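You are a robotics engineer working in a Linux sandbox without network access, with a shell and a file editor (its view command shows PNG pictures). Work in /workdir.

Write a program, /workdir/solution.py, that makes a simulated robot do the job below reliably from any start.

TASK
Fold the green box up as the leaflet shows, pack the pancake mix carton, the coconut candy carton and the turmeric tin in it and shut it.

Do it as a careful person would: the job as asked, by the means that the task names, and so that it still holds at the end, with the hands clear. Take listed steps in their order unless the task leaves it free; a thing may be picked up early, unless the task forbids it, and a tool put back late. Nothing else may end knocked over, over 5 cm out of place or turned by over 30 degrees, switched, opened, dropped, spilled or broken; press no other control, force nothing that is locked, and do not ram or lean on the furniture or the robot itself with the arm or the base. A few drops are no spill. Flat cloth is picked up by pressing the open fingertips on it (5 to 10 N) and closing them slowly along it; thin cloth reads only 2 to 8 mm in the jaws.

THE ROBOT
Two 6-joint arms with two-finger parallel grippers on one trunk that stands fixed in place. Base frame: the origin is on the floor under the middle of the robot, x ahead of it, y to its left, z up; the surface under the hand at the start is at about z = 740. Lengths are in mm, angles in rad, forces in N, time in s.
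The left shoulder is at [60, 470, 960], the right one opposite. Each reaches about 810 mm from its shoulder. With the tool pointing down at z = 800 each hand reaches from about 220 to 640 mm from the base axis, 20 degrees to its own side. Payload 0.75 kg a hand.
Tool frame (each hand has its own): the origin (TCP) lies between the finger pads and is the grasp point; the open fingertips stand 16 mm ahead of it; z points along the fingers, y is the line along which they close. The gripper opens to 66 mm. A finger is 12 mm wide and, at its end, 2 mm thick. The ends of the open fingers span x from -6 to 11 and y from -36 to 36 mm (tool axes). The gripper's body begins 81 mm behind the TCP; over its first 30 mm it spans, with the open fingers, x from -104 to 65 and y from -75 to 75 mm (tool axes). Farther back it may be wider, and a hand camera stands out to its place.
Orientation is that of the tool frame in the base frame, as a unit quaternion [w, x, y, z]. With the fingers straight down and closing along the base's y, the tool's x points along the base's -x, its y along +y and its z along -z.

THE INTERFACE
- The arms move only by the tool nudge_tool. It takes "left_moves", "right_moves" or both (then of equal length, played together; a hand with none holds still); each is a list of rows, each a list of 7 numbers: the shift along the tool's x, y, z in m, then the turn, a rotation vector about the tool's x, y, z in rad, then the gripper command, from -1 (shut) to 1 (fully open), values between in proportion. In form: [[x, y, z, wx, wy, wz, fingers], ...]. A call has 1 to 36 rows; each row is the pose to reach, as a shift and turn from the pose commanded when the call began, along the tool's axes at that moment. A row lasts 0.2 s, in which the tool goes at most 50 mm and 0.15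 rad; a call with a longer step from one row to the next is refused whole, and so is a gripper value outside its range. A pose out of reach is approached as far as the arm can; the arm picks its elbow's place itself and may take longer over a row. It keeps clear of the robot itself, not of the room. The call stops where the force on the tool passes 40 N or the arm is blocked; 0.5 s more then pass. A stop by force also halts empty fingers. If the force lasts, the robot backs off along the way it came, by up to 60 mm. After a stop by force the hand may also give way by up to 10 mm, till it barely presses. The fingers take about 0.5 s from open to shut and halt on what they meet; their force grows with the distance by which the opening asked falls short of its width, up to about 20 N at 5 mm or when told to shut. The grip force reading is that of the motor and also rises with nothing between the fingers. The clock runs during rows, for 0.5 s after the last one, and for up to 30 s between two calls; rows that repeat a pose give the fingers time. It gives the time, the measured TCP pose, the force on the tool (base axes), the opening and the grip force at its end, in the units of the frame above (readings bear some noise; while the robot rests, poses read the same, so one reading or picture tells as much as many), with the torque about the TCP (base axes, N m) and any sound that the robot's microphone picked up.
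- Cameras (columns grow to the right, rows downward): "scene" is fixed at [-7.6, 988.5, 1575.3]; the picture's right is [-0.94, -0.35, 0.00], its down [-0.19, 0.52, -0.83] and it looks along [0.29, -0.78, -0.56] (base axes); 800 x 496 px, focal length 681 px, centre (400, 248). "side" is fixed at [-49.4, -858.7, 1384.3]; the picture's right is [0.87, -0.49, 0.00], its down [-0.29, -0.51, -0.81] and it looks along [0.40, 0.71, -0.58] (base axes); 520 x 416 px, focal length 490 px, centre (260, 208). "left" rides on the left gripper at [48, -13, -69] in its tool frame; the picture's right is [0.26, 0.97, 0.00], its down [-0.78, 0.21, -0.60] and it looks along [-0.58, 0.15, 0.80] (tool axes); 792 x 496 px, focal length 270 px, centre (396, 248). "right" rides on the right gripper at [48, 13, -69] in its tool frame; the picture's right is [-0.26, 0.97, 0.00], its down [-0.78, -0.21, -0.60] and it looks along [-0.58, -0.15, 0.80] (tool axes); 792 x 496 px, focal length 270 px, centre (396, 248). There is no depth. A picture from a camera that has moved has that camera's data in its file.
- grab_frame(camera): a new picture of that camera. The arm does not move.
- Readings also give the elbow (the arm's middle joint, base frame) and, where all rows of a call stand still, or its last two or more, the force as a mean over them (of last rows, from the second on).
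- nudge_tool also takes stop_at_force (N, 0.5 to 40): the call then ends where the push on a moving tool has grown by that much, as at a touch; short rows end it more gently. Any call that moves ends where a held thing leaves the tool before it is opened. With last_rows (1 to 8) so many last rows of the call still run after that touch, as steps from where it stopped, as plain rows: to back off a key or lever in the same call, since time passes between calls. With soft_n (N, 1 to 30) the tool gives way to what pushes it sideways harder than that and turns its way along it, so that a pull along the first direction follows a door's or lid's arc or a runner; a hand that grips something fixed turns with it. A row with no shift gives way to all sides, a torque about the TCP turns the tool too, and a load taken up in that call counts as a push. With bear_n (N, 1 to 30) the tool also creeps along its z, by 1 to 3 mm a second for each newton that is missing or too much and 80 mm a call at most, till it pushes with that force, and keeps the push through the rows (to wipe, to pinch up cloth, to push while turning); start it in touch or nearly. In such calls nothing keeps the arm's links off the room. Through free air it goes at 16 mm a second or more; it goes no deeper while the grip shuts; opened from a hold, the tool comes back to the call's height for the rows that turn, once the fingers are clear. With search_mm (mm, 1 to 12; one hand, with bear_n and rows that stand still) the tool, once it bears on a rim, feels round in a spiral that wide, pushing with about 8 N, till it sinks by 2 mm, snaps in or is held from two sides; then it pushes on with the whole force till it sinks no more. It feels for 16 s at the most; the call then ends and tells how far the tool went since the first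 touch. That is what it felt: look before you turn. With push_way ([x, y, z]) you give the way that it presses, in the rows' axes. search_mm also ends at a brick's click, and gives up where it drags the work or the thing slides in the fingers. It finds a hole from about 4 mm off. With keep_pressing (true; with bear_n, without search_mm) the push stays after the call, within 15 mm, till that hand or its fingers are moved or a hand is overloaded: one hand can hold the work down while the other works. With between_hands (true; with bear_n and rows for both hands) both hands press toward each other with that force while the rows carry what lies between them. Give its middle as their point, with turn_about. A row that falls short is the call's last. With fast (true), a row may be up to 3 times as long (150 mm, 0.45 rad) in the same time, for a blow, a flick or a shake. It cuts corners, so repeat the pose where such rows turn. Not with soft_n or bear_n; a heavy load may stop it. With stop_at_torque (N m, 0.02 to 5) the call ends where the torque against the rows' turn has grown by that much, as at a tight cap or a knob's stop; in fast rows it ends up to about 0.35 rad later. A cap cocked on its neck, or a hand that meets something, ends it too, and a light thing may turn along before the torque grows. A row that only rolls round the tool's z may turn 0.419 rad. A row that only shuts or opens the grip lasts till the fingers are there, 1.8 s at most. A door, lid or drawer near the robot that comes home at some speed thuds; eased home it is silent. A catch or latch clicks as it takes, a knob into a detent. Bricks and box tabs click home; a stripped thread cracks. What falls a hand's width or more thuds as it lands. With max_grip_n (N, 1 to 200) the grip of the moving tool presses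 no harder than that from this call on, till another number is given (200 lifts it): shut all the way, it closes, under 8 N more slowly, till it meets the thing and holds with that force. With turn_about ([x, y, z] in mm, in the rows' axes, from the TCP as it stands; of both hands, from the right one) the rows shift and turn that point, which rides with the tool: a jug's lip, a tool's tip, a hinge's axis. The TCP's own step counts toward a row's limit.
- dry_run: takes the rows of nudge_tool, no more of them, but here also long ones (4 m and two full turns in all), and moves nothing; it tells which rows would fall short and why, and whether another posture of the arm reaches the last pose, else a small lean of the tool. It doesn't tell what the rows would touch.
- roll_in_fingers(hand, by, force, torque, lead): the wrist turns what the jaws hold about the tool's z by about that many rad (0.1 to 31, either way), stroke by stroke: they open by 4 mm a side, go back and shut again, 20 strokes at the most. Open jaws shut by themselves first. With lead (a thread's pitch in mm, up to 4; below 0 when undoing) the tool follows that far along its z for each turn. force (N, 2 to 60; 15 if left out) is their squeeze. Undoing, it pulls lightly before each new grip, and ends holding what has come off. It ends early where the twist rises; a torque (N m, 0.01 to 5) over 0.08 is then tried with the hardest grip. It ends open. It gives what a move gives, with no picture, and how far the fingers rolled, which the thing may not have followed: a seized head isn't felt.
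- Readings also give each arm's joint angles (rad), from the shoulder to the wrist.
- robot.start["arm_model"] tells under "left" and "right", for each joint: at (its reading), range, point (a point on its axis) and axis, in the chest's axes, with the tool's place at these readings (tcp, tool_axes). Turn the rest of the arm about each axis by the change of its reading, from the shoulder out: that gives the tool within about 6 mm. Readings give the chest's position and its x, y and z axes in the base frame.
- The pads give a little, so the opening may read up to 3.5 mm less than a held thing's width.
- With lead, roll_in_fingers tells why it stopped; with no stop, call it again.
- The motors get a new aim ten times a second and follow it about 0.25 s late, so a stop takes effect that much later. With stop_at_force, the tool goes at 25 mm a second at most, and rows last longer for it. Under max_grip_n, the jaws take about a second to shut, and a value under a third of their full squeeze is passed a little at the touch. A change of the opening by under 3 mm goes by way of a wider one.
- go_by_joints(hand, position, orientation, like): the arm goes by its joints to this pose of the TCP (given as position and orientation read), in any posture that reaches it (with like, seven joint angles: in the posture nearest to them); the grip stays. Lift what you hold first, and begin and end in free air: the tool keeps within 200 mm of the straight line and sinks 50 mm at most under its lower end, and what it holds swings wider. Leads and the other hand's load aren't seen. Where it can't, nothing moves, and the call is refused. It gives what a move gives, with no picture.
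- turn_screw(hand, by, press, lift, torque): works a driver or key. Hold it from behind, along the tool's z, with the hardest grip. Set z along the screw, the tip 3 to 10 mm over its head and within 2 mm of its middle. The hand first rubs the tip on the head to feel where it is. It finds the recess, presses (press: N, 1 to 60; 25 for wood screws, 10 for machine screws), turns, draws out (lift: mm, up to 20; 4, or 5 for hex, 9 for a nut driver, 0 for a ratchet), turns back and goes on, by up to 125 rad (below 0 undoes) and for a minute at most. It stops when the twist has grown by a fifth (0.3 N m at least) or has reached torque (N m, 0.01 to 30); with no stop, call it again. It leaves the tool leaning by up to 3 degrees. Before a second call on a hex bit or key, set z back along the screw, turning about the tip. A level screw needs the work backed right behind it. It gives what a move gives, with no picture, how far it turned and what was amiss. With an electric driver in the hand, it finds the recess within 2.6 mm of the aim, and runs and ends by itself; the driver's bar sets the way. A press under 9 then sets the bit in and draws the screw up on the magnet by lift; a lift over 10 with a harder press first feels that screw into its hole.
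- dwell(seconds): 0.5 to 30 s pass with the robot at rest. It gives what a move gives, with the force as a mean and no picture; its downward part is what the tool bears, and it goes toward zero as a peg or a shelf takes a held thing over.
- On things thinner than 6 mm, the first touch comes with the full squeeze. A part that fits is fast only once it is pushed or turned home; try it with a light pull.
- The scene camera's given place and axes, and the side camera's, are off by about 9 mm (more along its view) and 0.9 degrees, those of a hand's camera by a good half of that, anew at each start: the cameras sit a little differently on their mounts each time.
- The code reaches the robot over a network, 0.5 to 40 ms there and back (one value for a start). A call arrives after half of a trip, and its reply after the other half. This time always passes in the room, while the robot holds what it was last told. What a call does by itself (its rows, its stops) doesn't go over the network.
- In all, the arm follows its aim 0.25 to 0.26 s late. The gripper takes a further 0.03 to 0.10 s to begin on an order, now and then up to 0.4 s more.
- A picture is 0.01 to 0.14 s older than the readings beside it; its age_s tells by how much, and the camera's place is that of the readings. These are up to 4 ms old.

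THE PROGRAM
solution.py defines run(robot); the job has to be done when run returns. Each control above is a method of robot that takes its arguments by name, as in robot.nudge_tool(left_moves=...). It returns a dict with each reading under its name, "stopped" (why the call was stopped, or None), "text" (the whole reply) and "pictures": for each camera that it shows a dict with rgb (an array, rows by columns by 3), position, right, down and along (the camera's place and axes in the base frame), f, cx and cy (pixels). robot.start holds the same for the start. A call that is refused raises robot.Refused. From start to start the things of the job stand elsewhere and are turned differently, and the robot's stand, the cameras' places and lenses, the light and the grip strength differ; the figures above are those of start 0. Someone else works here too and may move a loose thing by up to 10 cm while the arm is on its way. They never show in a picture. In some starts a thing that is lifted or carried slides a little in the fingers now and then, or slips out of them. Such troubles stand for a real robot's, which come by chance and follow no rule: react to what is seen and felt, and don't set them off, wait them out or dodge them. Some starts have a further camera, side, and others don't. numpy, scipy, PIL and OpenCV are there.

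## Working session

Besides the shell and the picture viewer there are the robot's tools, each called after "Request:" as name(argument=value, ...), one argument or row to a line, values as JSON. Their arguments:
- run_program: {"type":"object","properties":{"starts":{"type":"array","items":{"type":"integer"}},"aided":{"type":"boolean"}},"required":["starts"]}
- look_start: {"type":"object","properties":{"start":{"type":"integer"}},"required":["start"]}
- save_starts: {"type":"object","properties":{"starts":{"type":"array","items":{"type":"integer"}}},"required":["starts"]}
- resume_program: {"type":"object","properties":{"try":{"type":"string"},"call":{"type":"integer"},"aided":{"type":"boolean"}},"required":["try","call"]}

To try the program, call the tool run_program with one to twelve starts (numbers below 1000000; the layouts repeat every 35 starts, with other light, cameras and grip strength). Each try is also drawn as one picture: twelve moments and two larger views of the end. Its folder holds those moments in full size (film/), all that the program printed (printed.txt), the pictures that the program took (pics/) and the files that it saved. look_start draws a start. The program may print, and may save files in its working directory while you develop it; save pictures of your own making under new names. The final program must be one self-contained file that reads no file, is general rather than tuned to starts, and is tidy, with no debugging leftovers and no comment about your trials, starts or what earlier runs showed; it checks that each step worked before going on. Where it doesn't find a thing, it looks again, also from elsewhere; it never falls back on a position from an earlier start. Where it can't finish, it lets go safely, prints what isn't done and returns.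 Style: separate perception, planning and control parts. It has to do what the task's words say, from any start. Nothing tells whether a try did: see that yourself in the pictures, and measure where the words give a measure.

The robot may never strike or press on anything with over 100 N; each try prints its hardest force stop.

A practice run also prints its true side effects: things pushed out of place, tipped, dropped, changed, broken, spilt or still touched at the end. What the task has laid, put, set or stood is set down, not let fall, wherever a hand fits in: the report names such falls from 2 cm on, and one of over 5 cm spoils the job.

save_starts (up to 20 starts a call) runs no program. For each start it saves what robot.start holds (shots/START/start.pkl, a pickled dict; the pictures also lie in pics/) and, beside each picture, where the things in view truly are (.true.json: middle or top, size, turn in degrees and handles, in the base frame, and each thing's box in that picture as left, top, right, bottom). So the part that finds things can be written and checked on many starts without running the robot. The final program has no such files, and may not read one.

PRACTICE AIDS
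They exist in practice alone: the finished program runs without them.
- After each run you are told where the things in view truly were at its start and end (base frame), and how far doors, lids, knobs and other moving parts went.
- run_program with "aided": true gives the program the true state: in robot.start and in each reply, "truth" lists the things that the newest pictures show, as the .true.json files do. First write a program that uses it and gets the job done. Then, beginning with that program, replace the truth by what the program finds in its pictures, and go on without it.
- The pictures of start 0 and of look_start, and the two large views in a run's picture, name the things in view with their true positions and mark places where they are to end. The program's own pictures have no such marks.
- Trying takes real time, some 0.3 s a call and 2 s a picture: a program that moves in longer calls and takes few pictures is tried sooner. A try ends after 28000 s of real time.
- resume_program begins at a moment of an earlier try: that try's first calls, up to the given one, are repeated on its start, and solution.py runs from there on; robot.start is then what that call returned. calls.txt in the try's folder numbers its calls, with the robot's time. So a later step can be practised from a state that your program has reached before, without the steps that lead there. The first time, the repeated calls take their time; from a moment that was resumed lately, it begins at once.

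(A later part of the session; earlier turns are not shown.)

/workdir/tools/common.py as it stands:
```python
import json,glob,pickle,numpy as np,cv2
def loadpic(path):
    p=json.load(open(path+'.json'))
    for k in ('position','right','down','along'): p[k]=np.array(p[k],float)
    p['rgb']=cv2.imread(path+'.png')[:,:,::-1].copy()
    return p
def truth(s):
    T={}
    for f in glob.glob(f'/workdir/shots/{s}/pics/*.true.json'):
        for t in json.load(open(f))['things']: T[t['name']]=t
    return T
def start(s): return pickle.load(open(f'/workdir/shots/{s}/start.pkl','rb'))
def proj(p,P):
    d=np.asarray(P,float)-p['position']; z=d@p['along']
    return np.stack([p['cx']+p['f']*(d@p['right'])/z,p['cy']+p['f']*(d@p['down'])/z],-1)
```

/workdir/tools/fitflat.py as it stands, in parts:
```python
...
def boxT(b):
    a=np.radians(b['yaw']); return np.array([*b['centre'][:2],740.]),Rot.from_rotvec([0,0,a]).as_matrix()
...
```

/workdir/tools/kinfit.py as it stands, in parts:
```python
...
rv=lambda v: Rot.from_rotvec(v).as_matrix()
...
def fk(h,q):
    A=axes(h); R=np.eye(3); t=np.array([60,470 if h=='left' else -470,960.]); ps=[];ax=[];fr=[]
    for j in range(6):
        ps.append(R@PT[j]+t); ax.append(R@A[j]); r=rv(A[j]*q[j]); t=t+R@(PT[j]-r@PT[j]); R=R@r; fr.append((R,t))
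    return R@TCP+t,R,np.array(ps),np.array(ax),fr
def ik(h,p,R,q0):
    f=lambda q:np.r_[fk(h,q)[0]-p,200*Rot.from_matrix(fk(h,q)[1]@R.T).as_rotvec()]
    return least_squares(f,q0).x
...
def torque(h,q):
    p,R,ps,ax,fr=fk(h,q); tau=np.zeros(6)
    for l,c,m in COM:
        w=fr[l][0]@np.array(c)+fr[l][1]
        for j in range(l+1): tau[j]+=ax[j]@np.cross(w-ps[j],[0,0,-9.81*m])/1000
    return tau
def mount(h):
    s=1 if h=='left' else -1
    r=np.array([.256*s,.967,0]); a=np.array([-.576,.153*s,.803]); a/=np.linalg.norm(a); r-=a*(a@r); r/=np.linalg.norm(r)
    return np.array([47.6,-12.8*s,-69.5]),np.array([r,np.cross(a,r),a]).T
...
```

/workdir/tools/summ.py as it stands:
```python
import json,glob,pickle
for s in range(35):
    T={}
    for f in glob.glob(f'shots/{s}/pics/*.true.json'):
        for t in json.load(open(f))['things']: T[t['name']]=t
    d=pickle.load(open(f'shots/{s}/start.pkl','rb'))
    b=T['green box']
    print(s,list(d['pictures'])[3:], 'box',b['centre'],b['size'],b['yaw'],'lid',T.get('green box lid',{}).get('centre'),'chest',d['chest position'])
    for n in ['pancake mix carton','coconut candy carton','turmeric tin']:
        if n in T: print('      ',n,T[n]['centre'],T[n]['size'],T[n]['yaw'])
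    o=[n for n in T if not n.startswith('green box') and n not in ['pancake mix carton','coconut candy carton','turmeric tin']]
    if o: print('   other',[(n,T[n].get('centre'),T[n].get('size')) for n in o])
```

```bash
cd /workdir; cat > tools/lag.py <<'E'
import sys; sys.path.insert(0,'/workdir/tools')
from kinfit import *
import matplotlib
E
cat > tools/kinfit2.py <<'E'
import sys; sys.path.insert(0,'/workdir/tools')
from kinfit import *
D=pickle.load(open('tmp/cal12.pkl','rb')); c,Rb=boxT(truth(12)['green box'])
for h in ('left','right'):
    E=[e for e in D if e['h']==h]; mc,mR=mount(h)
    for e in E:
        R=e['read'][1]@mR.T; p=e['read'][0]-R@mc
        e['q']=ik(h,p,R,[.7,.5,1.3,0,1.2,.7]); e['tau']=torque(h,e['q']); e['qc']=ik(h,*e['cmd'],e['q']); e['tcp']=p
    def cam(x,e,dq=0):
        p,R=fk(h,e['q']+x[:6]+x[6:12]*e['tau']+x[21:27]*np.tanh(e['tau']/.02)+dq)[:2]
        return p+R@(mc+x[12:15]),R@mR@rv(x[15:18]),p,R
    def r1(x,e,dq=0):
        C,R,_,_=cam(x,e,dq); Rz=Rb@rv([0,0,x[20]]); P,m,n=e['obs']
        q=(P@Rz.T+c+[x[18],x[19],0]-C)@R; u=q[:,:2]/q[:,2:]; r2=(u*u).sum(1)[:,None]
        return ((269.5*u*(1+x[27]+x[28]*r2+x[31]*r2*r2)+[395.5+x[29],247.5+x[30]]-m)*n).sum(1)
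    sd=np.r_[[.05]*6,[.03]*6,[5]*3,[.01]*3,.5,.5,.005,[.01]*6,.03,.05,5,5,.02]
    def res(x): return np.concatenate([r1(x,e)*.2 for e in E]+[x/sd])
    r=least_squares(res,np.zeros(32),x_scale=sd,loss='soft_l1',f_scale=.3); x=r.x
    print(h,'off',np.round(np.degrees(x[:6]),2),'compl',np.round(np.degrees(x[6:12]),2),'back',np.round(np.degrees(x[21:27]),2),'cam',np.round(x[12:15],1),np.round(np.degrees(x[15:18]),2),np.round(x[18:21],3),'intr',np.round(x[27:],4))
    print(np.round([np.median(abs(r1(x,e))) for e in E],2))
    for j in range(6):
        print(j,sorted([(int(np.sign(E[i]['qc'][j]-E[i-1]['qc'][j])),round(float(E[i]['tau'][j]),1),round(float(1000*(E[i]['q'][j]-E[i]['qc'][j])))) for i in range(1,len(E))])) if h=='left' else 0
E
python3 tools/kinfit2.py
```

```text
left off [ 0.34  0.1  -0.48 -0.16  0.02 -1.97] compl [-0.    0.02  0.04  0.35  0.3   0.31] back [ 0.    0.   -0.02 -0.   -0.01  0.07] cam [-0.9  1.   5.5] [ 0.28 -0.39 -0.1 ] [ 0.02  -0.055  0.003] intr [ 6.000e-04  3.600e-03  4.490e-01 -4.337e-01 -4.000e-04]
[0.37 0.54 0.32 0.33 0.3  0.36 0.28 0.19 0.44 0.26 0.37 0.18 0.37 0.5
 0.44 0.43 0.27 0.55 0.69 0.22 0.32 0.29]
0 [(-1, 0.0, -3), (-1, 0.0, 0), (-1, 0.0, 1), (-1, 0.0, 1), (-1, 0.0, 2), (-1, 0.0, 3), (-1, 0.0, 3), (-1, 0.0, 3), (-1, 0.0, 3), (-1, 0.0, 5), (1, 0.0, -4), (1, 0.0, -4), (1, 0.0, -3), (1, 0.0, -3), (1, 0.0, -3), (1, 0.0, -3), (1, 0.0, -2), (1, 0.0, -2), (1, 0.0, -2), (1, 0.0, -1), (1, 0.0, 1)]
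1 [(-1, 4.0, 23), (-1, 4.3, 18), (-1, 5.0, 26), (-1, 5.2, 22), (-1, 5.2, 26), (-1, 5.5, 23), (-1, 6.3, 29), (-1, 6.9, 33), (1, 6.0, -13), (1, 6.0, -11), (1, 6.3, -9), (1, 6.7, -7), (1, 6.9, -5), (1, 7.1, -11), (1, 7.2, -5), (1, 7.3, -7), (1, 7.3, -7), (1, 7.5, -9), (1, 7.6, -14), (1, 8.1, -6), (1, 8.2, -7)]
2 [(-1, 2.8, 10), (-1, 3.1, 0), (-1, 3.1, 6), (-1, 3.2, 0), (-1, 3.2, 3), (-1, 3.3, -2), (-1, 3.3, -1), (-1, 3.3, 4), (-1, 3.3, 5), (-1, 3.4, 3), (-1, 3.4, 3), (-1, 3.5, 16), (1, 2.3, -12), (1, 2.5, -8), (1, 2.6, -7), (1, 2.7, -6), (1, 2.7, -3), (1, 2.9, -6), (1, 2.9, 3), (1, 3.0, -7), (1, 3.1, -8)]
3 [(-1, -0.0, -8), (-1, 0.0, -3), (-1, -0.0, -2), (-1, 0.1, -7), (-1, 0.1, -1), (-1, 0.1, 0), (-1, 0.2, -2), (1, -0.2, 4), (1, -0.2, 6), (1, -0.1, -12), (1, -0.1, -10), (1, -0.1, -7), (1, -0.1, -5), (1, -0.1, -4), (1, -0.1, -2), (1, -0.1, -1), (1, -0.1, 7), (1, -0.0, -6), (1, 0.0, 4), (1, 0.1, -7), (1, 0.2, 0)]
4 [(-1, -0.1, 1), (-1, 0.0, 3), (-1, 0.1, 3), (-1, 0.1, 5), (-1, 0.1, 6), (-1, 0.2, 1), (-1, 0.2, 8), (-1, 0.3, -2), (-1, 0.3, 2), (1, 0.0, -3), (1, 0.0, -1), (1, 0.1, -7), (1, 0.1, -2), (1, 0.1, -1), (1, 0.1, -1), (1, 0.1, 0), (1, 0.1, 1), (1, 0.1, 3), (1, 0.1, 3), (1, 0.1, 4), (1, 0.1, 5)]
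5 [(-1, 0.0, -4), (-1, 0.0, -2), (-1, 0.0, -1), (-1, -0.0, 0), (-1, 0.0, 1), (-1, 0.0, 1), (-1, -0.0, 2), (-1, 0.0, 5), (-1, 0.0, 5), (-1, 0.0, 8), (-1, 0.0, 11), (1, 0.0, -8), (1, 0.0, -2), (1, 0.0, -1), (1, 0.0, 0), (1, 0.0, 2), (1, 0.0, 2), (1, 0.0, 3), (1, 0.0, 3), (1, 0.0, 3), (1, -0.0, 5)]
right off [-0.89  0.69 -0.9   1.87  0.19  0.29] compl [ 0.   -0.05  0.25 -0.71  0.3  -0.07] back [-0.    0.02 -0.03  0.01 -0.02  0.09] cam [-0.5 -2.1 -4.6] [ 0.2  -0.56 -0.11] [ 1.220e-01  1.339e+00 -1.000e-03] intr [-0.0105  0.0136 -1.3963 -0.633  -0.0028]
[0.83 1.37 0.68 0.37 0.54 0.69 0.96 1.14 0.62 0.99 1.04 1.04 0.39 0.71
 0.93 0.77 0.91 1.43 0.84 1.11 0.54 1.2 ]
```

```bash
cd /workdir; mkdir -p src; cat > src/a_model.py <<'E'
"""Fold a mailer box with two arms, pack three goods in it and shut it."""
import cv2
import numpy as np
from scipy.ndimage import map_coordinates
from scipy.optimize import least_squares
from scipy.spatial.transform import Rotation

# =====================================================================================
# MODELS: rigid motions, the arms and the card. Lengths in mm, angles in rad.
# =====================================================================================

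HANDS = ("left", "right")
TABLE_Z = 740.0
X, Y, Z = np.eye(3)
rad = np.radians


class Failed(Exception):
    """A step did not work and could not be put right."""


def unit(v):
    v = np.asarray(v, float)
    return v / np.linalg.norm(v)


def turn(vector):
    """Rotation matrix of a rotation vector."""
    return cv2.Rodrigues(np.asarray(vector, float))[0]


def turn_vector(matrix):
    return Rotation.from_matrix(matrix).as_rotvec()


def pose(position=(0, 0, 0), rotation=None):
    T = np.eye(4)
    T[:3, 3] = position
    if rotation is not None:
        T[:3, :3] = rotation
    return T


def inverse(T):
    return pose(-T[:3, :3].T @ T[:3, 3], T[:3, :3].T)


def apply(T, points):
    return np.asarray(points, float) @ T[:3, :3].T + T[:3, 3]


def about(point, vector):
    """The motion that turns by a rotation vector about a point."""
    R = turn(vector)
    return pose(np.asarray(point, float) - R @ point, R)


def on_table(x, y, yaw):
    return pose((x, y, TABLE_Z), turn(Z * yaw))


def yaw_of(T):
    return np.arctan2(T[1, 0], T[0, 0])


def wrap(angle):
    return (angle + np.pi) % (2 * np.pi) - np.pi


def blend(A, B, share):
    """The pose that lies this share of the way from A to B."""
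    R = A[:3, :3] @ turn(share * turn_vector(A[:3, :3].T @ B[:3, :3]))
    return pose(A[:3, 3] + share * (B[:3, 3] - A[:3, 3]), R)


def apart(A, B):
    """Distance and angle between two poses."""
    cosine = (np.trace(A[:3, :3].T @ B[:3, :3]) - 1) / 2
    return np.linalg.norm(A[:3, 3] - B[:3, 3]), np.arccos(np.clip(cosine, -1, 1))


def other(hand):
    return "right" if hand == "left" else "left"


class Arm:
    """Kinematics of one arm. Its six joints leave out the reading that never changes."""

    JOINTS = [0, 1, 3, 4, 5, 6]
    ELBOW, FOREARM, HAND = np.array([59.55, 0.0, 300.0]), 300.0, 199.8

    def __init__(self, hand, start):
        model = start["arm_model"][hand]
        self.side = 1.0 if hand == "left" else -1.0
        self.shoulder = np.array(model["point"][1]) + np.round(start["chest position"])
        self.limits = np.array(model["range"])[self.JOINTS]

    def links(self, q):
        """Elbow, wrist, the joints' axes and the tool's pose."""
        R, axes, turned = np.eye(3), [], []
        for angle, axis in zip(q, (-self.side * Z, Y, Y, -self.side * Z, Y, -self.side * Z)):
            axes.append(R @ axis)
            R = R @ turn(axis * angle)
            turned.append(R)
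        elbow = self.shoulder + turned[1] @ self.ELBOW
        wrist = elbow + self.FOREARM * turned[2][:, 2]
        return elbow, wrist, np.array(axes), pose(wrist + self.HAND * R[:, 2], R)

    def tool(self, q):
        return self.links(q)[3]

    def joints(self, T, near=None):
        """Joint angles for a tool pose with the elbow up, or None where there are none."""
        d = T[:3, 3] - self.HAND * T[:3, 2] - self.shoulder
        upper, span = np.linalg.norm(self.ELBOW), np.linalg.norm(d)
        if not 120.0 < span < upper + self.FOREARM - 0.5:
            return None
        offset = np.arctan2(self.ELBOW[0], self.ELBOW[2])
        bend = np.arccos((span**2 - upper**2 - self.FOREARM**2) / (2 * upper * self.FOREARM))
        rise = np.arctan2(self.FOREARM * np.sin(bend), upper + self.FOREARM * np.cos(bend))
        heading = np.arctan2(d[1], d[0])
        shoulder = np.arctan2(np.hypot(d[0], d[1]), d[2]) - rise - offset
        W = (turn(Z * heading) @ turn(Y * (shoulder + bend + offset))).T @ T[:3, :3]
        roll, pitch, spin = (np.arctan2(W[1, 2], W[0, 2]), np.arccos(np.clip(W[2, 2], -1, 1)),
                             np.arctan2(W[2, 1], -W[2, 0]))
        s = -self.side
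        options = [np.array([s * heading, shoulder, bend + offset, s * wrap(roll + flip), sign * pitch,
                             s * wrap(spin + flip)]) for flip, sign in ((0, 1), (np.pi, -1))]
        q = options[0] if near is None else min(options, key=lambda o: abs(o[3] - near[3]))
        return q if np.all((q > self.limits[:, 0] + 0.01) & (q < self.limits[:, 1] - 0.01)) else None

    def weight_torques(self, q):
        """Roughly what the arm's own weight asks of each joint, in N m."""
        elbow, wrist, axes, T = self.links(q)
        masses = ((1, 0.3 * self.shoulder + 0.7 * elbow, 0.79), (3, 0.38 * elbow + 0.62 * wrist, 0.73),
                  (5, apply(T, (-10.0, 0.0, -117.0)), 0.72))
        pivots = (self.shoulder, self.shoulder, elbow, wrist, wrist, wrist)
        torques = np.zeros(6)
        for link, centre, mass in masses:
            for j in range(1, link + 1):
                arm = centre - pivots[j]
                torques[j] += 0.00981 * mass * (axes[j][1] * arm[0] - axes[j][0] * arm[1])
        return torques

E
cat > tools/t1.py <<'E'
import sys; sys.path.insert(0,'/workdir/src'); sys.path.insert(0,'/workdir/tools')
from a_model import *
from common import start
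for s in (0,9,20):
    d=start(s)
    for h in HANDS:
        a=Arm(h,d); q=np.array(d[h+'_joint angles'])[a.JOINTS]; T=a.tool(q)
        print(np.round(T[:3,3]-d[h+'_position'],2),np.round(a.joints(T)-q,5),np.round(a.weight_torques(q),2))
rng=np.random.default_rng(0)
for i in range(5):
    q=rng.uniform([-1,-.5,.5,-2,.2,-3],[1,1,2,2,2,3]); print(np.round(a.joints(a.tool(q))-q,5))
E
python3 tools/t1.py
cat > solution.py <<'E'
import sys,pickle; sys.path.insert(0,'/workdir/src')
from a_model import *
def frame(z, x):
    z=unit(z); x=unit(np.array(x,float)-z*(np.array(x)@z))
    return np.array([x,np.cross(z,x),z]).T
def run(robot):
    s=robot.start
    A={h:Arm(h,s) for h in HANDS}
    cmd={h:A[h].tool(np.array(s['arm_model'][h]['at'])[Arm.JOINTS]) for h in HANDS}
    log=[]
    def go(h,T,g=1,step=30,hold=0,tag='',**kw):
        d,w=apart(cmd[h],T); n=int(max(d/step,w/.12))+1
        rows=[]
        for i in range(n+hold):
            D=inverse(cmd[h])@blend(cmd[h],T,min(1,(i+1)/n)); rows.append([*map(float,D[:3,3]/1000),*map(float,turn_vector(D[:3,:3])),g])
        r=robot.nudge_tool(**{h+'_moves':rows},**kw)
        cmd[h]=T
        if 'reach' in r['text'] or r['stopped']: print('!!',h,T[:3,3],r['stopped'],r['text'])
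        log.append(dict(h=h,cmd=T,r=r,tag=tag,g=g))
        return r
    def snap(h):
        log[-1].setdefault('pics',{}).update(robot.grab_frame(camera=h)['pictures'])
        log[-1]['both']=dict(cmd)
    D=frame([0,0,-1],[-1,0,0])
    # staircase in z and radial
    go('left',pose([450,200,850],D))
    for k in list(range(0,-12,-1))+list(range(-12,6))+list(range(6,-6,-1)):
        go('left',pose([450,200,850+k*3],D),tag='z')
    for k in list(range(0,-6,-1))+list(range(-6,6))+list(range(6,-2,-1)):
        go('left',pose([450+k*1.5,200,835],D),tag='x')
    # press on the table
    go('left',pose([450,340,800],D),g=-1)
    for z in list(range(765,725,-3))+list(range(725,790,4)):
        go('left',pose([450,340,z],D),g=-1,tag='press')
    go('left',pose([380,130,900],D))
    # gripper portraits
    go('left',pose([380,90,930],frame([0,-1,-.9],[0,0,1])@turn(Z*0)))
    for g in (1,-1):
        for yaw in (0,45,90,135,-45,-90):
            go('right',pose([400,-90,830],turn(Z*rad(yaw))@D),g=g,hold=3,tag='port')
            snap('left')
    pickle.dump(dict(log=log,start=s),open('log.pkl','wb'))
E
```

```text
[-0.42 -0.17  0.24] [ 0.  0.  0. -0. -0.  0.] [ 0.    5.7   3.49  0.05  0.04 -0.  ]
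[ 0.54 -0.09  0.12] [-0. -0.  0.  0. -0.  0.] [ 0.    5.81  3.49  0.05  0.04 -0.  ]
[-0.46 -0.09 -0.05] [-0. -0.  0. -0.  0. -0.] [ 0.    6.06  3.43  0.04  0.05 -0.  ]
[-0.34 -0.03 -0.43] [-0.  0.  0.  0. -0. -0.] [ 0.    6.21  3.45  0.06  0.03 -0.  ]
[-0.2  -0.22  0.02] [ 0.  0. -0. -0.  0.  0.] [ 0.    4.71  3.5   0.04  0.05 -0.  ]
[0.18 0.16 0.08] [ 0.  0. -0.  0.  0. -0.] [ 0.    6.42  3.44  0.06  0.03 -0.  ]
[-0.  0. -0.  0. -0.  0.]
[-0. -0.  0.  0.  0.  0.]
[ 0.  0. -0.  0.  0.  0.]
[ 0. -0.  0. -0.  0.  0.]
[ 0. -0. -0.  0.  0.  0.]
```

Request:
run_program(
  starts=[12],
)

```text
start 12: the program ran to its end; ended at 124 s after 127 calls; force stops 1, the hardest at 42 N; side effects: none; picture: runs/006_start12/film.png
truly, at the start (base frame, mm): green box middle [459.0, 78.0, 741.0], turned -175.0 degrees; pancake mix carton middle [408.0, -432.0, 752.0], turned -172.0 degrees; green box inside top [459.0, 76.0, 743.0], turned -175.0 degrees; coconut candy carton middle [631.0, 349.0, 750.0], turned -27.0 degrees; turmeric tin middle [300.0, 374.0, 751.0], turned -114.0 degrees; green box right back ear middle [353.0, -55.0, 741.0], turned to 0.0 degrees (shut 90.0, open 0.0); green box right lid wing middle [374.0, -176.0, 741.0], turned to 0.0 degrees (shut 90.0, open 0.0); green box back wall middle [470.0, -45.0, 741.0], turned to -0.0 degrees (shut 90.0, open 0.0); green box right front ear middle [330.0, 189.0, 741.0], turned to -0.0 degrees (shut 90.0, open 0.0); green box right side middle [341.0, 67.0, 741.0], turned to 0.0 degrees (shut 90.0, open 0.0); green box lid middle [481.0, -162.0, 741.0], turned to 0.0 degrees (shut 90.0, open 0.0); green box inner wall middle [441.0, 260.0, 741.0], turned to -0.0 degrees (shut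 90.0, open 0.0); green box wall top middle [444.0, 230.0, 741.0], turned to -0.0 degrees (shut 90.0, open 0.0); green box front wall middle [447.0, 201.0, 741.0], turned to -0.0 degrees (shut 90.0, open 0.0); green box lid flap middle [492.0, -275.0, 741.0], turned to 0.0 degrees (shut 90.0, open 0.0); green box left back ear middle [588.0, -33.0, 741.0], turned to 0.0 degrees (shut 90.0, open 0.0)
truly, at the end (base frame, mm): green box middle [459.0, 78.0, 741.0], turned -175.0 degrees; pancake mix carton middle [408.0, -432.0, 752.0], turned -172.0 degrees; green box inside top [459.0, 76.0, 743.0], turned -175.0 degrees; coconut candy carton middle [631.0, 349.0, 750.0], turned -27.0 degrees; green box right back ear middle [353.0, -55.0, 741.0], turned to 0.0 degrees (shut 90.0, open 0.0); green box back wall middle [470.0, -45.0, 741.0], turned to -0.0 degrees (shut 90.0, open 0.0); green box right lid wing middle [374.0, -176.0, 741.0], turned to 0.0 degrees (shut 90.0, open 0.0); green box lid middle [481.0, -162.0, 741.0], turned to 0.0 degrees (shut 90.0, open 0.0); green box right side middle [341.0, 67.0, 741.0], turned to 0.0 degrees (shut 90.0, open 0.0); green box left back ear middle [588.0, -33.0, 741.0], turned to 0.0 degrees (shut 90.0, open 0.0); green box left lid wing middle [589.0, -156.0, 741.0], turned to 0.0 degrees (shut 90.0, open 0.0); green box lid flap middle [492.0, -275.0, 741.0], turned to 0.0 degrees (shut 90.0, open 0.0); green box right front ear middle [330.0, 189.0, 741.0], turned to -0.0 degrees (shut 90.0, open 0.0); green box front wall middle [447.0, 201.0, 741.0], turned to -0.0 degrees (shut 90.0, open 0.0); green box wall top middle [444.0, 230.0, 741.0], turned to -0.0 degrees (shut 90.0, open 0.0); green box left side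 middle [576.0, 89.0, 741.0], turned to 0.0 degrees (shut 90.0, open 0.0)
truly, parts that move: green box right back ear turns from 90 (shut) to 0 (open) degrees: 0 at the start, 0 to 0 on the way, 0 at the end; green box right lid wing turns from 90 (shut) to 0 (open) degrees: 0 at the start, 0 to 0 on the way, 0 at the end; green box back wall turns from 90 (shut) to 0 (open) degrees: -0 at the start, -0 to -0 on the way, -0 at the end; green box right front ear turns from 90 (shut) to 0 (open) degrees: -0 at the start, -0 to -0 on the way, -0 at the end; green box right side turns from 90 (shut) to 0 (open) degrees: 0 at the start, 0 to 0 on the way, 0 at the end; green box lid turns from 90 (shut) to 0 (open) degrees: 0 at the start, 0 to 0 on the way, 0 at the end; green box inner wall turns from 90 (shut) to 0 (open) degrees: -0 at the start, -0 to -0 on the way, -0 at the end; green box wall top turns from 90 (shut) to 0 (open) degrees: -0 at the start, -0 to -0 on the way, -0 at the end
!! left [450. 340. 735.] stopped in row 1 (left hand): the force on the tool passed its limit at 42 N (the readings are from after the stop); the commanded pose is now the measured one t: 62.7
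left_position: [454.1, 333.9, 757.0]
left_orientation: [0.007, 0.002, 1.0, -0.007]
left_wrist_force: [-1.8, 0.9, -1.0]
left_moment: [-0.06, -0.07, 0.01]
left_grip_width: 0.0
left_gripper_force: 0.1
left_joint angles: [0.328, 0.574, 0.0, 1.834, 0.012, 0.717, 0.314]
left_elbow: [262.0, 400.9, 1180.0]
right_position: [342.6, -89.0, 1007.6]
right_orientation: [-0.004, -0.001, 1.0, -0.005]
right_wrist_force: [0.3, -0.5, 0.1]
right_moment: [-0.01, 0.02, 0.03]
right_grip_width: 66.1
right_gripper_force: 0.1
right_joint angles: [0.932, 0.422, 0.0, 1.155, 0.002, 1.58, 0.93]
right_elbow: [166.1, -327.9, 1209.0]
left joints allow a turn about the tool's z of: [3.316, -2.618]
chest position: [0.1, -0.1, 960.0]
chest axes: [[1.0, -0.0001, 0.0], [0.0001, 1.0, 0.0001], [0.0, -0.0001, 1.0]]
stops so far: 1, the hardest at 42 N
stopped in row 1 (left hand): the force on the tool passed its limit at 42 N (the readings are from after the stop); the commanded pose is now the measured one
```

```bash
cd /workdir; cat > tools/t2.py <<'E'
import sys,pickle; sys.path.insert(0,'/workdir/src'); sys.path.insert(0,'/workdir/tools')
from a_model import *
L=pickle.load(open('runs/006_start12/log.pkl','rb')); a=Arm('left',L['start'])
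for e in L['log']:
    if e['tag'] in('z','x','press'):
        r=e['r']; q=np.array(r['left_joint angles'])[a.JOINTS]; qc=a.joints(e['cmd'])
        print(e['tag'],e['cmd'][:3,3][[0,2]],np.round(r['left_position']-e['cmd'][:3,3],1),np.round(1000*(q-qc)).astype(int),r['left_wrist_force'] if e['tag']=='press' else '')
E
python3 tools/t2.py | awk 'NR%2==1 || /press/' | head -60
python3 - <<'E'
import pickle,cv2,numpy as np
L=pickle.load(open('/workdir/runs/006_start12/log.pkl','rb'))
ims=[e['pics']['left']['rgb'][:,:,::-1] for e in L['log'] if e['tag']=='port']
cv2.imwrite('/workdir/tmp/a.png',np.vstack([np.hstack([cv2.resize(i,None,fx=.6,fy=.6,interpolation=cv2.INTER_AREA) for i in ims[k*3:k*3+3]]) for k in (0,2)]))
E
```

```text
z [450. 850.] [-2.5 -0.3  2.4] [ 3 -7  5  0  5  1] 
z [450. 844.] [-1.4 -0.8  3.6] [ 3 -8 -2  0  9  0] 
z [450. 838.] [ 0.3 -1.5  5.1] [ 1 -6 -8  0 11  0] 
z [450. 832.] [ 2.2 -2.3  7. ] [  1  -8 -13   0   9   0] 
z [450. 826.] [ 1.7 -1.9  6.6] [  1 -11  -7   0   7   0] 
z [450. 820.] [ 1.7 -1.9  6.4] [  1 -11  -6   0   6   0] 
z [450. 814.] [ 1.4 -2.   6.2] [  1 -11  -6   0   5   0] 
z [450. 820.] [ 0.2 -0.6 -0.1] [ 1  1 -1  0 -2  0] 
z [450. 826.] [-2.   0.8 -6.1] [ 0 12  2  0 -2  0] 
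z [450. 832.] [ -2.8   1.4 -10.3] [ 0 22  0  0  1  0] 
z [450. 838.] [ -4.    2.4 -15.1] [ 0 32  3  0  1  0] 
z [450. 844.] [ -4.4   2.6 -17.4] [ 0 36  4  0 -1  0] 
z [450. 850.] [ -3.9   2.7 -17.4] [ 0 35  2  0 -2  0] 
z [450. 856.] [ -4.    2.4 -17.5] [ 0 35  2  0  0  0] 
z [450. 862.] [ -3.3   2.4 -17.7] [ 0 37  2  0 -2  0] 
z [450. 868.] [ -3.5   2.2 -17.8] [ 0 35  4  0 -1 -2] 
z [450. 862.] [ -2.8   1.8 -11. ] [ 0 27 -3  0 10 -2] 
z [450. 856.] [ 0.   0.1 -5.4] [  0  16 -10   0   9  -2] 
z [450. 850.] [ 1.1 -0.7 -0.1] [  0   7 -14   0  12  -2] 
z [450. 844.] [ 1.8 -1.1  3.5] [  0  -3 -10   0   9  -2] 
z [450. 838.] [ 1.6 -1.3  7.4] [  0 -10  -8   0   9  -2] 
x [450. 835.] [ 1.9 -1.4  6.3] [  0 -10  -8   0   8  -2] 
x [447. 835.] [ 2.9 -0.1  3.8] [ -3  -1 -11   0   8  -5] 
x [444. 835.] [2.7 0.3 0.7] [ -4   6 -14   0   9  -6] 
x [441. 835.] [ 2.   1.2 -2.4] [ -4  13 -14   0  11  -8] 
x [444. 835.] [-1.1  1.2 -2.6] [ 0  6 -2  0  6 -4] 
x [447. 835.] [-1.5 -0.4 -0.1] [ 2 -1  3  0  0  0] 
x [450. 835.] [-0.2 -1.7  2.7] [ 3 -5 -1  0  1  0] 
x [453. 835.] [-0.9 -0.8  3. ] [ 2 -8  5  0 -2  0] 
x [456. 835.] [-0.9 -1.7  3.3] [ 4 -9  3  2 -1  2] 
x [459. 835.] [-0.6 -0.6  3.4] [ 2 -9  4  2  0  0] 
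x [456. 835.] [ 1.6 -0.5  2.9] [-1 -2 -8  2  6 -3] 
x [453. 835.] [1.7 0.6 0.1] [ -3   6 -10   2  10  -5] 
x [450. 835.] [ 1.7  0.8 -2.9] [ -4  13 -11   2   9  -6] 
press [450. 765.] [ 4.3 -3.3  5.5] [  1  -8 -13  10   9 -11] [1.6, -0.6, 0.7]
press [450. 762.] [ 4.1 -3.2  5.2] [  1  -6 -12  10   7 -11] [0.8, 0.2, 1.8]
press [450. 759.] [ 4.1 -3.1  5.3] [  1  -6 -12  10   8 -11] [0.1, -0.9, 1.5]
press [450. 756.] [ 4.1 -3.2  5.5] [  1  -6 -12  10   8 -11] [0.2, -0.2, 2.4]
press [450. 753.] [ 4.  -3.1  5.3] [  1  -7 -12  10   6 -11] [1.1, 0.7, 0.9]
press [450. 750.] [ 4.1 -2.9  6.7] [  1 -11 -10  10  10 -11] [-0.3, 1.1, 8.0]
press [450. 747.] [ 4.2 -2.9  9.6] [ -1 -19  -9  12  15 -11] [-3.9, 1.7, 14.2]
press [450. 744.] [ 4.3 -2.9 12.5] [ -1 -26  -9  12  22 -11] [-6.6, 2.8, 20.8]
press [450. 741.] [ 4.4 -2.8 15.5] [ -1 -34  -8  12  27 -11] [-10.0, 4.9, 25.9]
press [450. 738.] [ 4.5 -2.8 18.4] [ -1 -41  -7  12  34 -11] [-13.3, 6.0, 31.2]
press [450. 735.] [ 4.1 -6.1 22. ] [  6 -49  -9  12  41  -8] [-1.8, 0.9, -1.0]
press [450. 732.] [ 4.7 -4.4 25. ] [  3 -57  -8  10  48  -8] [-1.6, 0.4, 1.3]
press [450. 729.] [ 5.  -4.4 28. ] [  3 -65  -7  10  54  -8] [-3.6, -0.3, 4.2]
press [450. 726.] [ 5.3 -4.4 31.1] [  3 -72  -6  10  58  -8] [-6.0, 0.9, 10.5]
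press [450. 725.] [ 5.3 -4.4 32. ] [  3 -75  -5  10  61  -8] [-7.0, 2.0, 14.6]
press [450. 729.] [ 5.3 -4.3 28. ] [  3 -65  -7  10  52  -8] [-6.7, 1.7, 14.1]
press [450. 733.] [ 5.2 -4.3 24. ] [  3 -54  -8  10  45  -8] [-2.9, -1.5, 9.1]
press [450. 737.] [ 5.1 -4.3 20.1] [  3 -44  -9  10  36  -8] [1.6, -0.5, 2.3]
press [450. 741.] [ 2.6 -3.4 16.1] [  3 -34 -10  10  40  -8] [0.8, -0.3, -1.9]
press [450. 745.] [ 0.1 -2.6 12.2] [  3 -24 -11  10  43  -8] [0.6, -0.5, -1.4]
press [450. 749.] [-0.4 -2.  10.8] [  3 -21 -11  10  46  -8] [0.5, 0.2, -2.0]
press [450. 753.] [ 0.  -2.3 10. ] [  1 -18 -12  10  41  -8] [0.3, 0.1, -2.7]
press [450. 757.] [-0.3 -2.1 10.5] [  1 -18 -13  10  43  -8] [1.1, -0.3, -2.6]
press [450. 761.] [-0.4 -2.1  9.4] [  1 -17 -13  10  41  -8] [1.9, -0.1, -3.0]
press [450. 765.] [-0.5 -2.1  9.5] [  1 -17 -13  10  42  -8] [1.3, 0.2, -2.3]
press [450. 769.] [ 0.2 -2.1 10.6] [  1 -19 -13  10  41  -8] [1.1, -0.7, -2.5]
```

View /workdir/tmp/a.png

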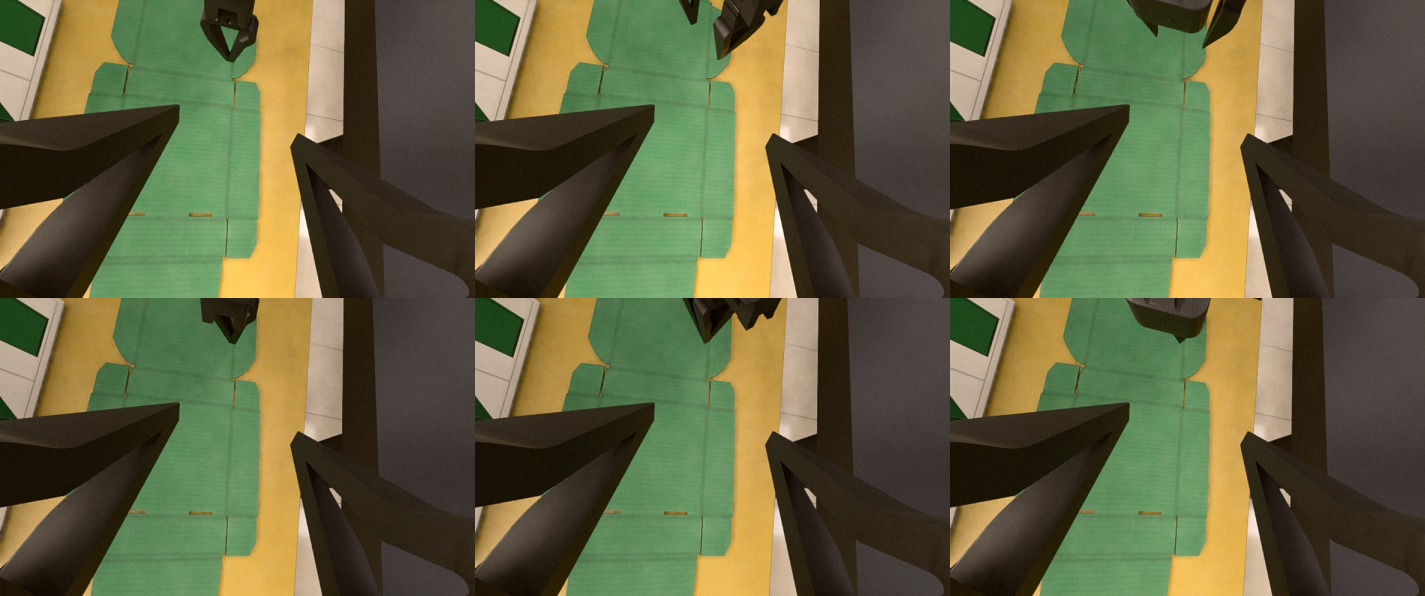

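```bash
cd /workdir
cat > tools/t3.py <<'E'
import sys,pickle; sys.path.insert(0,'/workdir/src'); sys.path.insert(0,'/workdir/tools')
from a_model import *
from common import start
for h in HANDS:
    M=[]
    for s in range(35):
        d=start(s); a=Arm(h,d); p=d['pictures'][h]; m=d['arm_model'][h]
        T=a.tool(np.array(m['at'])[a.JOINTS]); C=pose(p['position'],np.array([p['right'],p['down'],p['along']]).T)
        M.append(inverse(T)@C)
    print(np.round(np.mean(M,0)[:3],4),np.round(np.std(M,0)[:3].max(0),4))
E
python3 tools/t3.py
```

```text
[[  0.2569  -0.775   -0.5774  47.893 ]
 [  0.9664   0.2061   0.1535 -12.6746]
 [  0.      -0.5974   0.8019 -69.5849]] [0.001  0.0008 0.0009 0.5717]
[[-2.56600e-01 -7.75100e-01 -5.77400e-01  4.76646e+01]
 [ 9.66500e-01 -2.06100e-01 -1.52800e-01  1.25727e+01]
 [-6.00000e-04 -5.97300e-01  8.02000e-01 -6.92009e+01]] [0.0008 0.0009 0.0009 0.5042]
```

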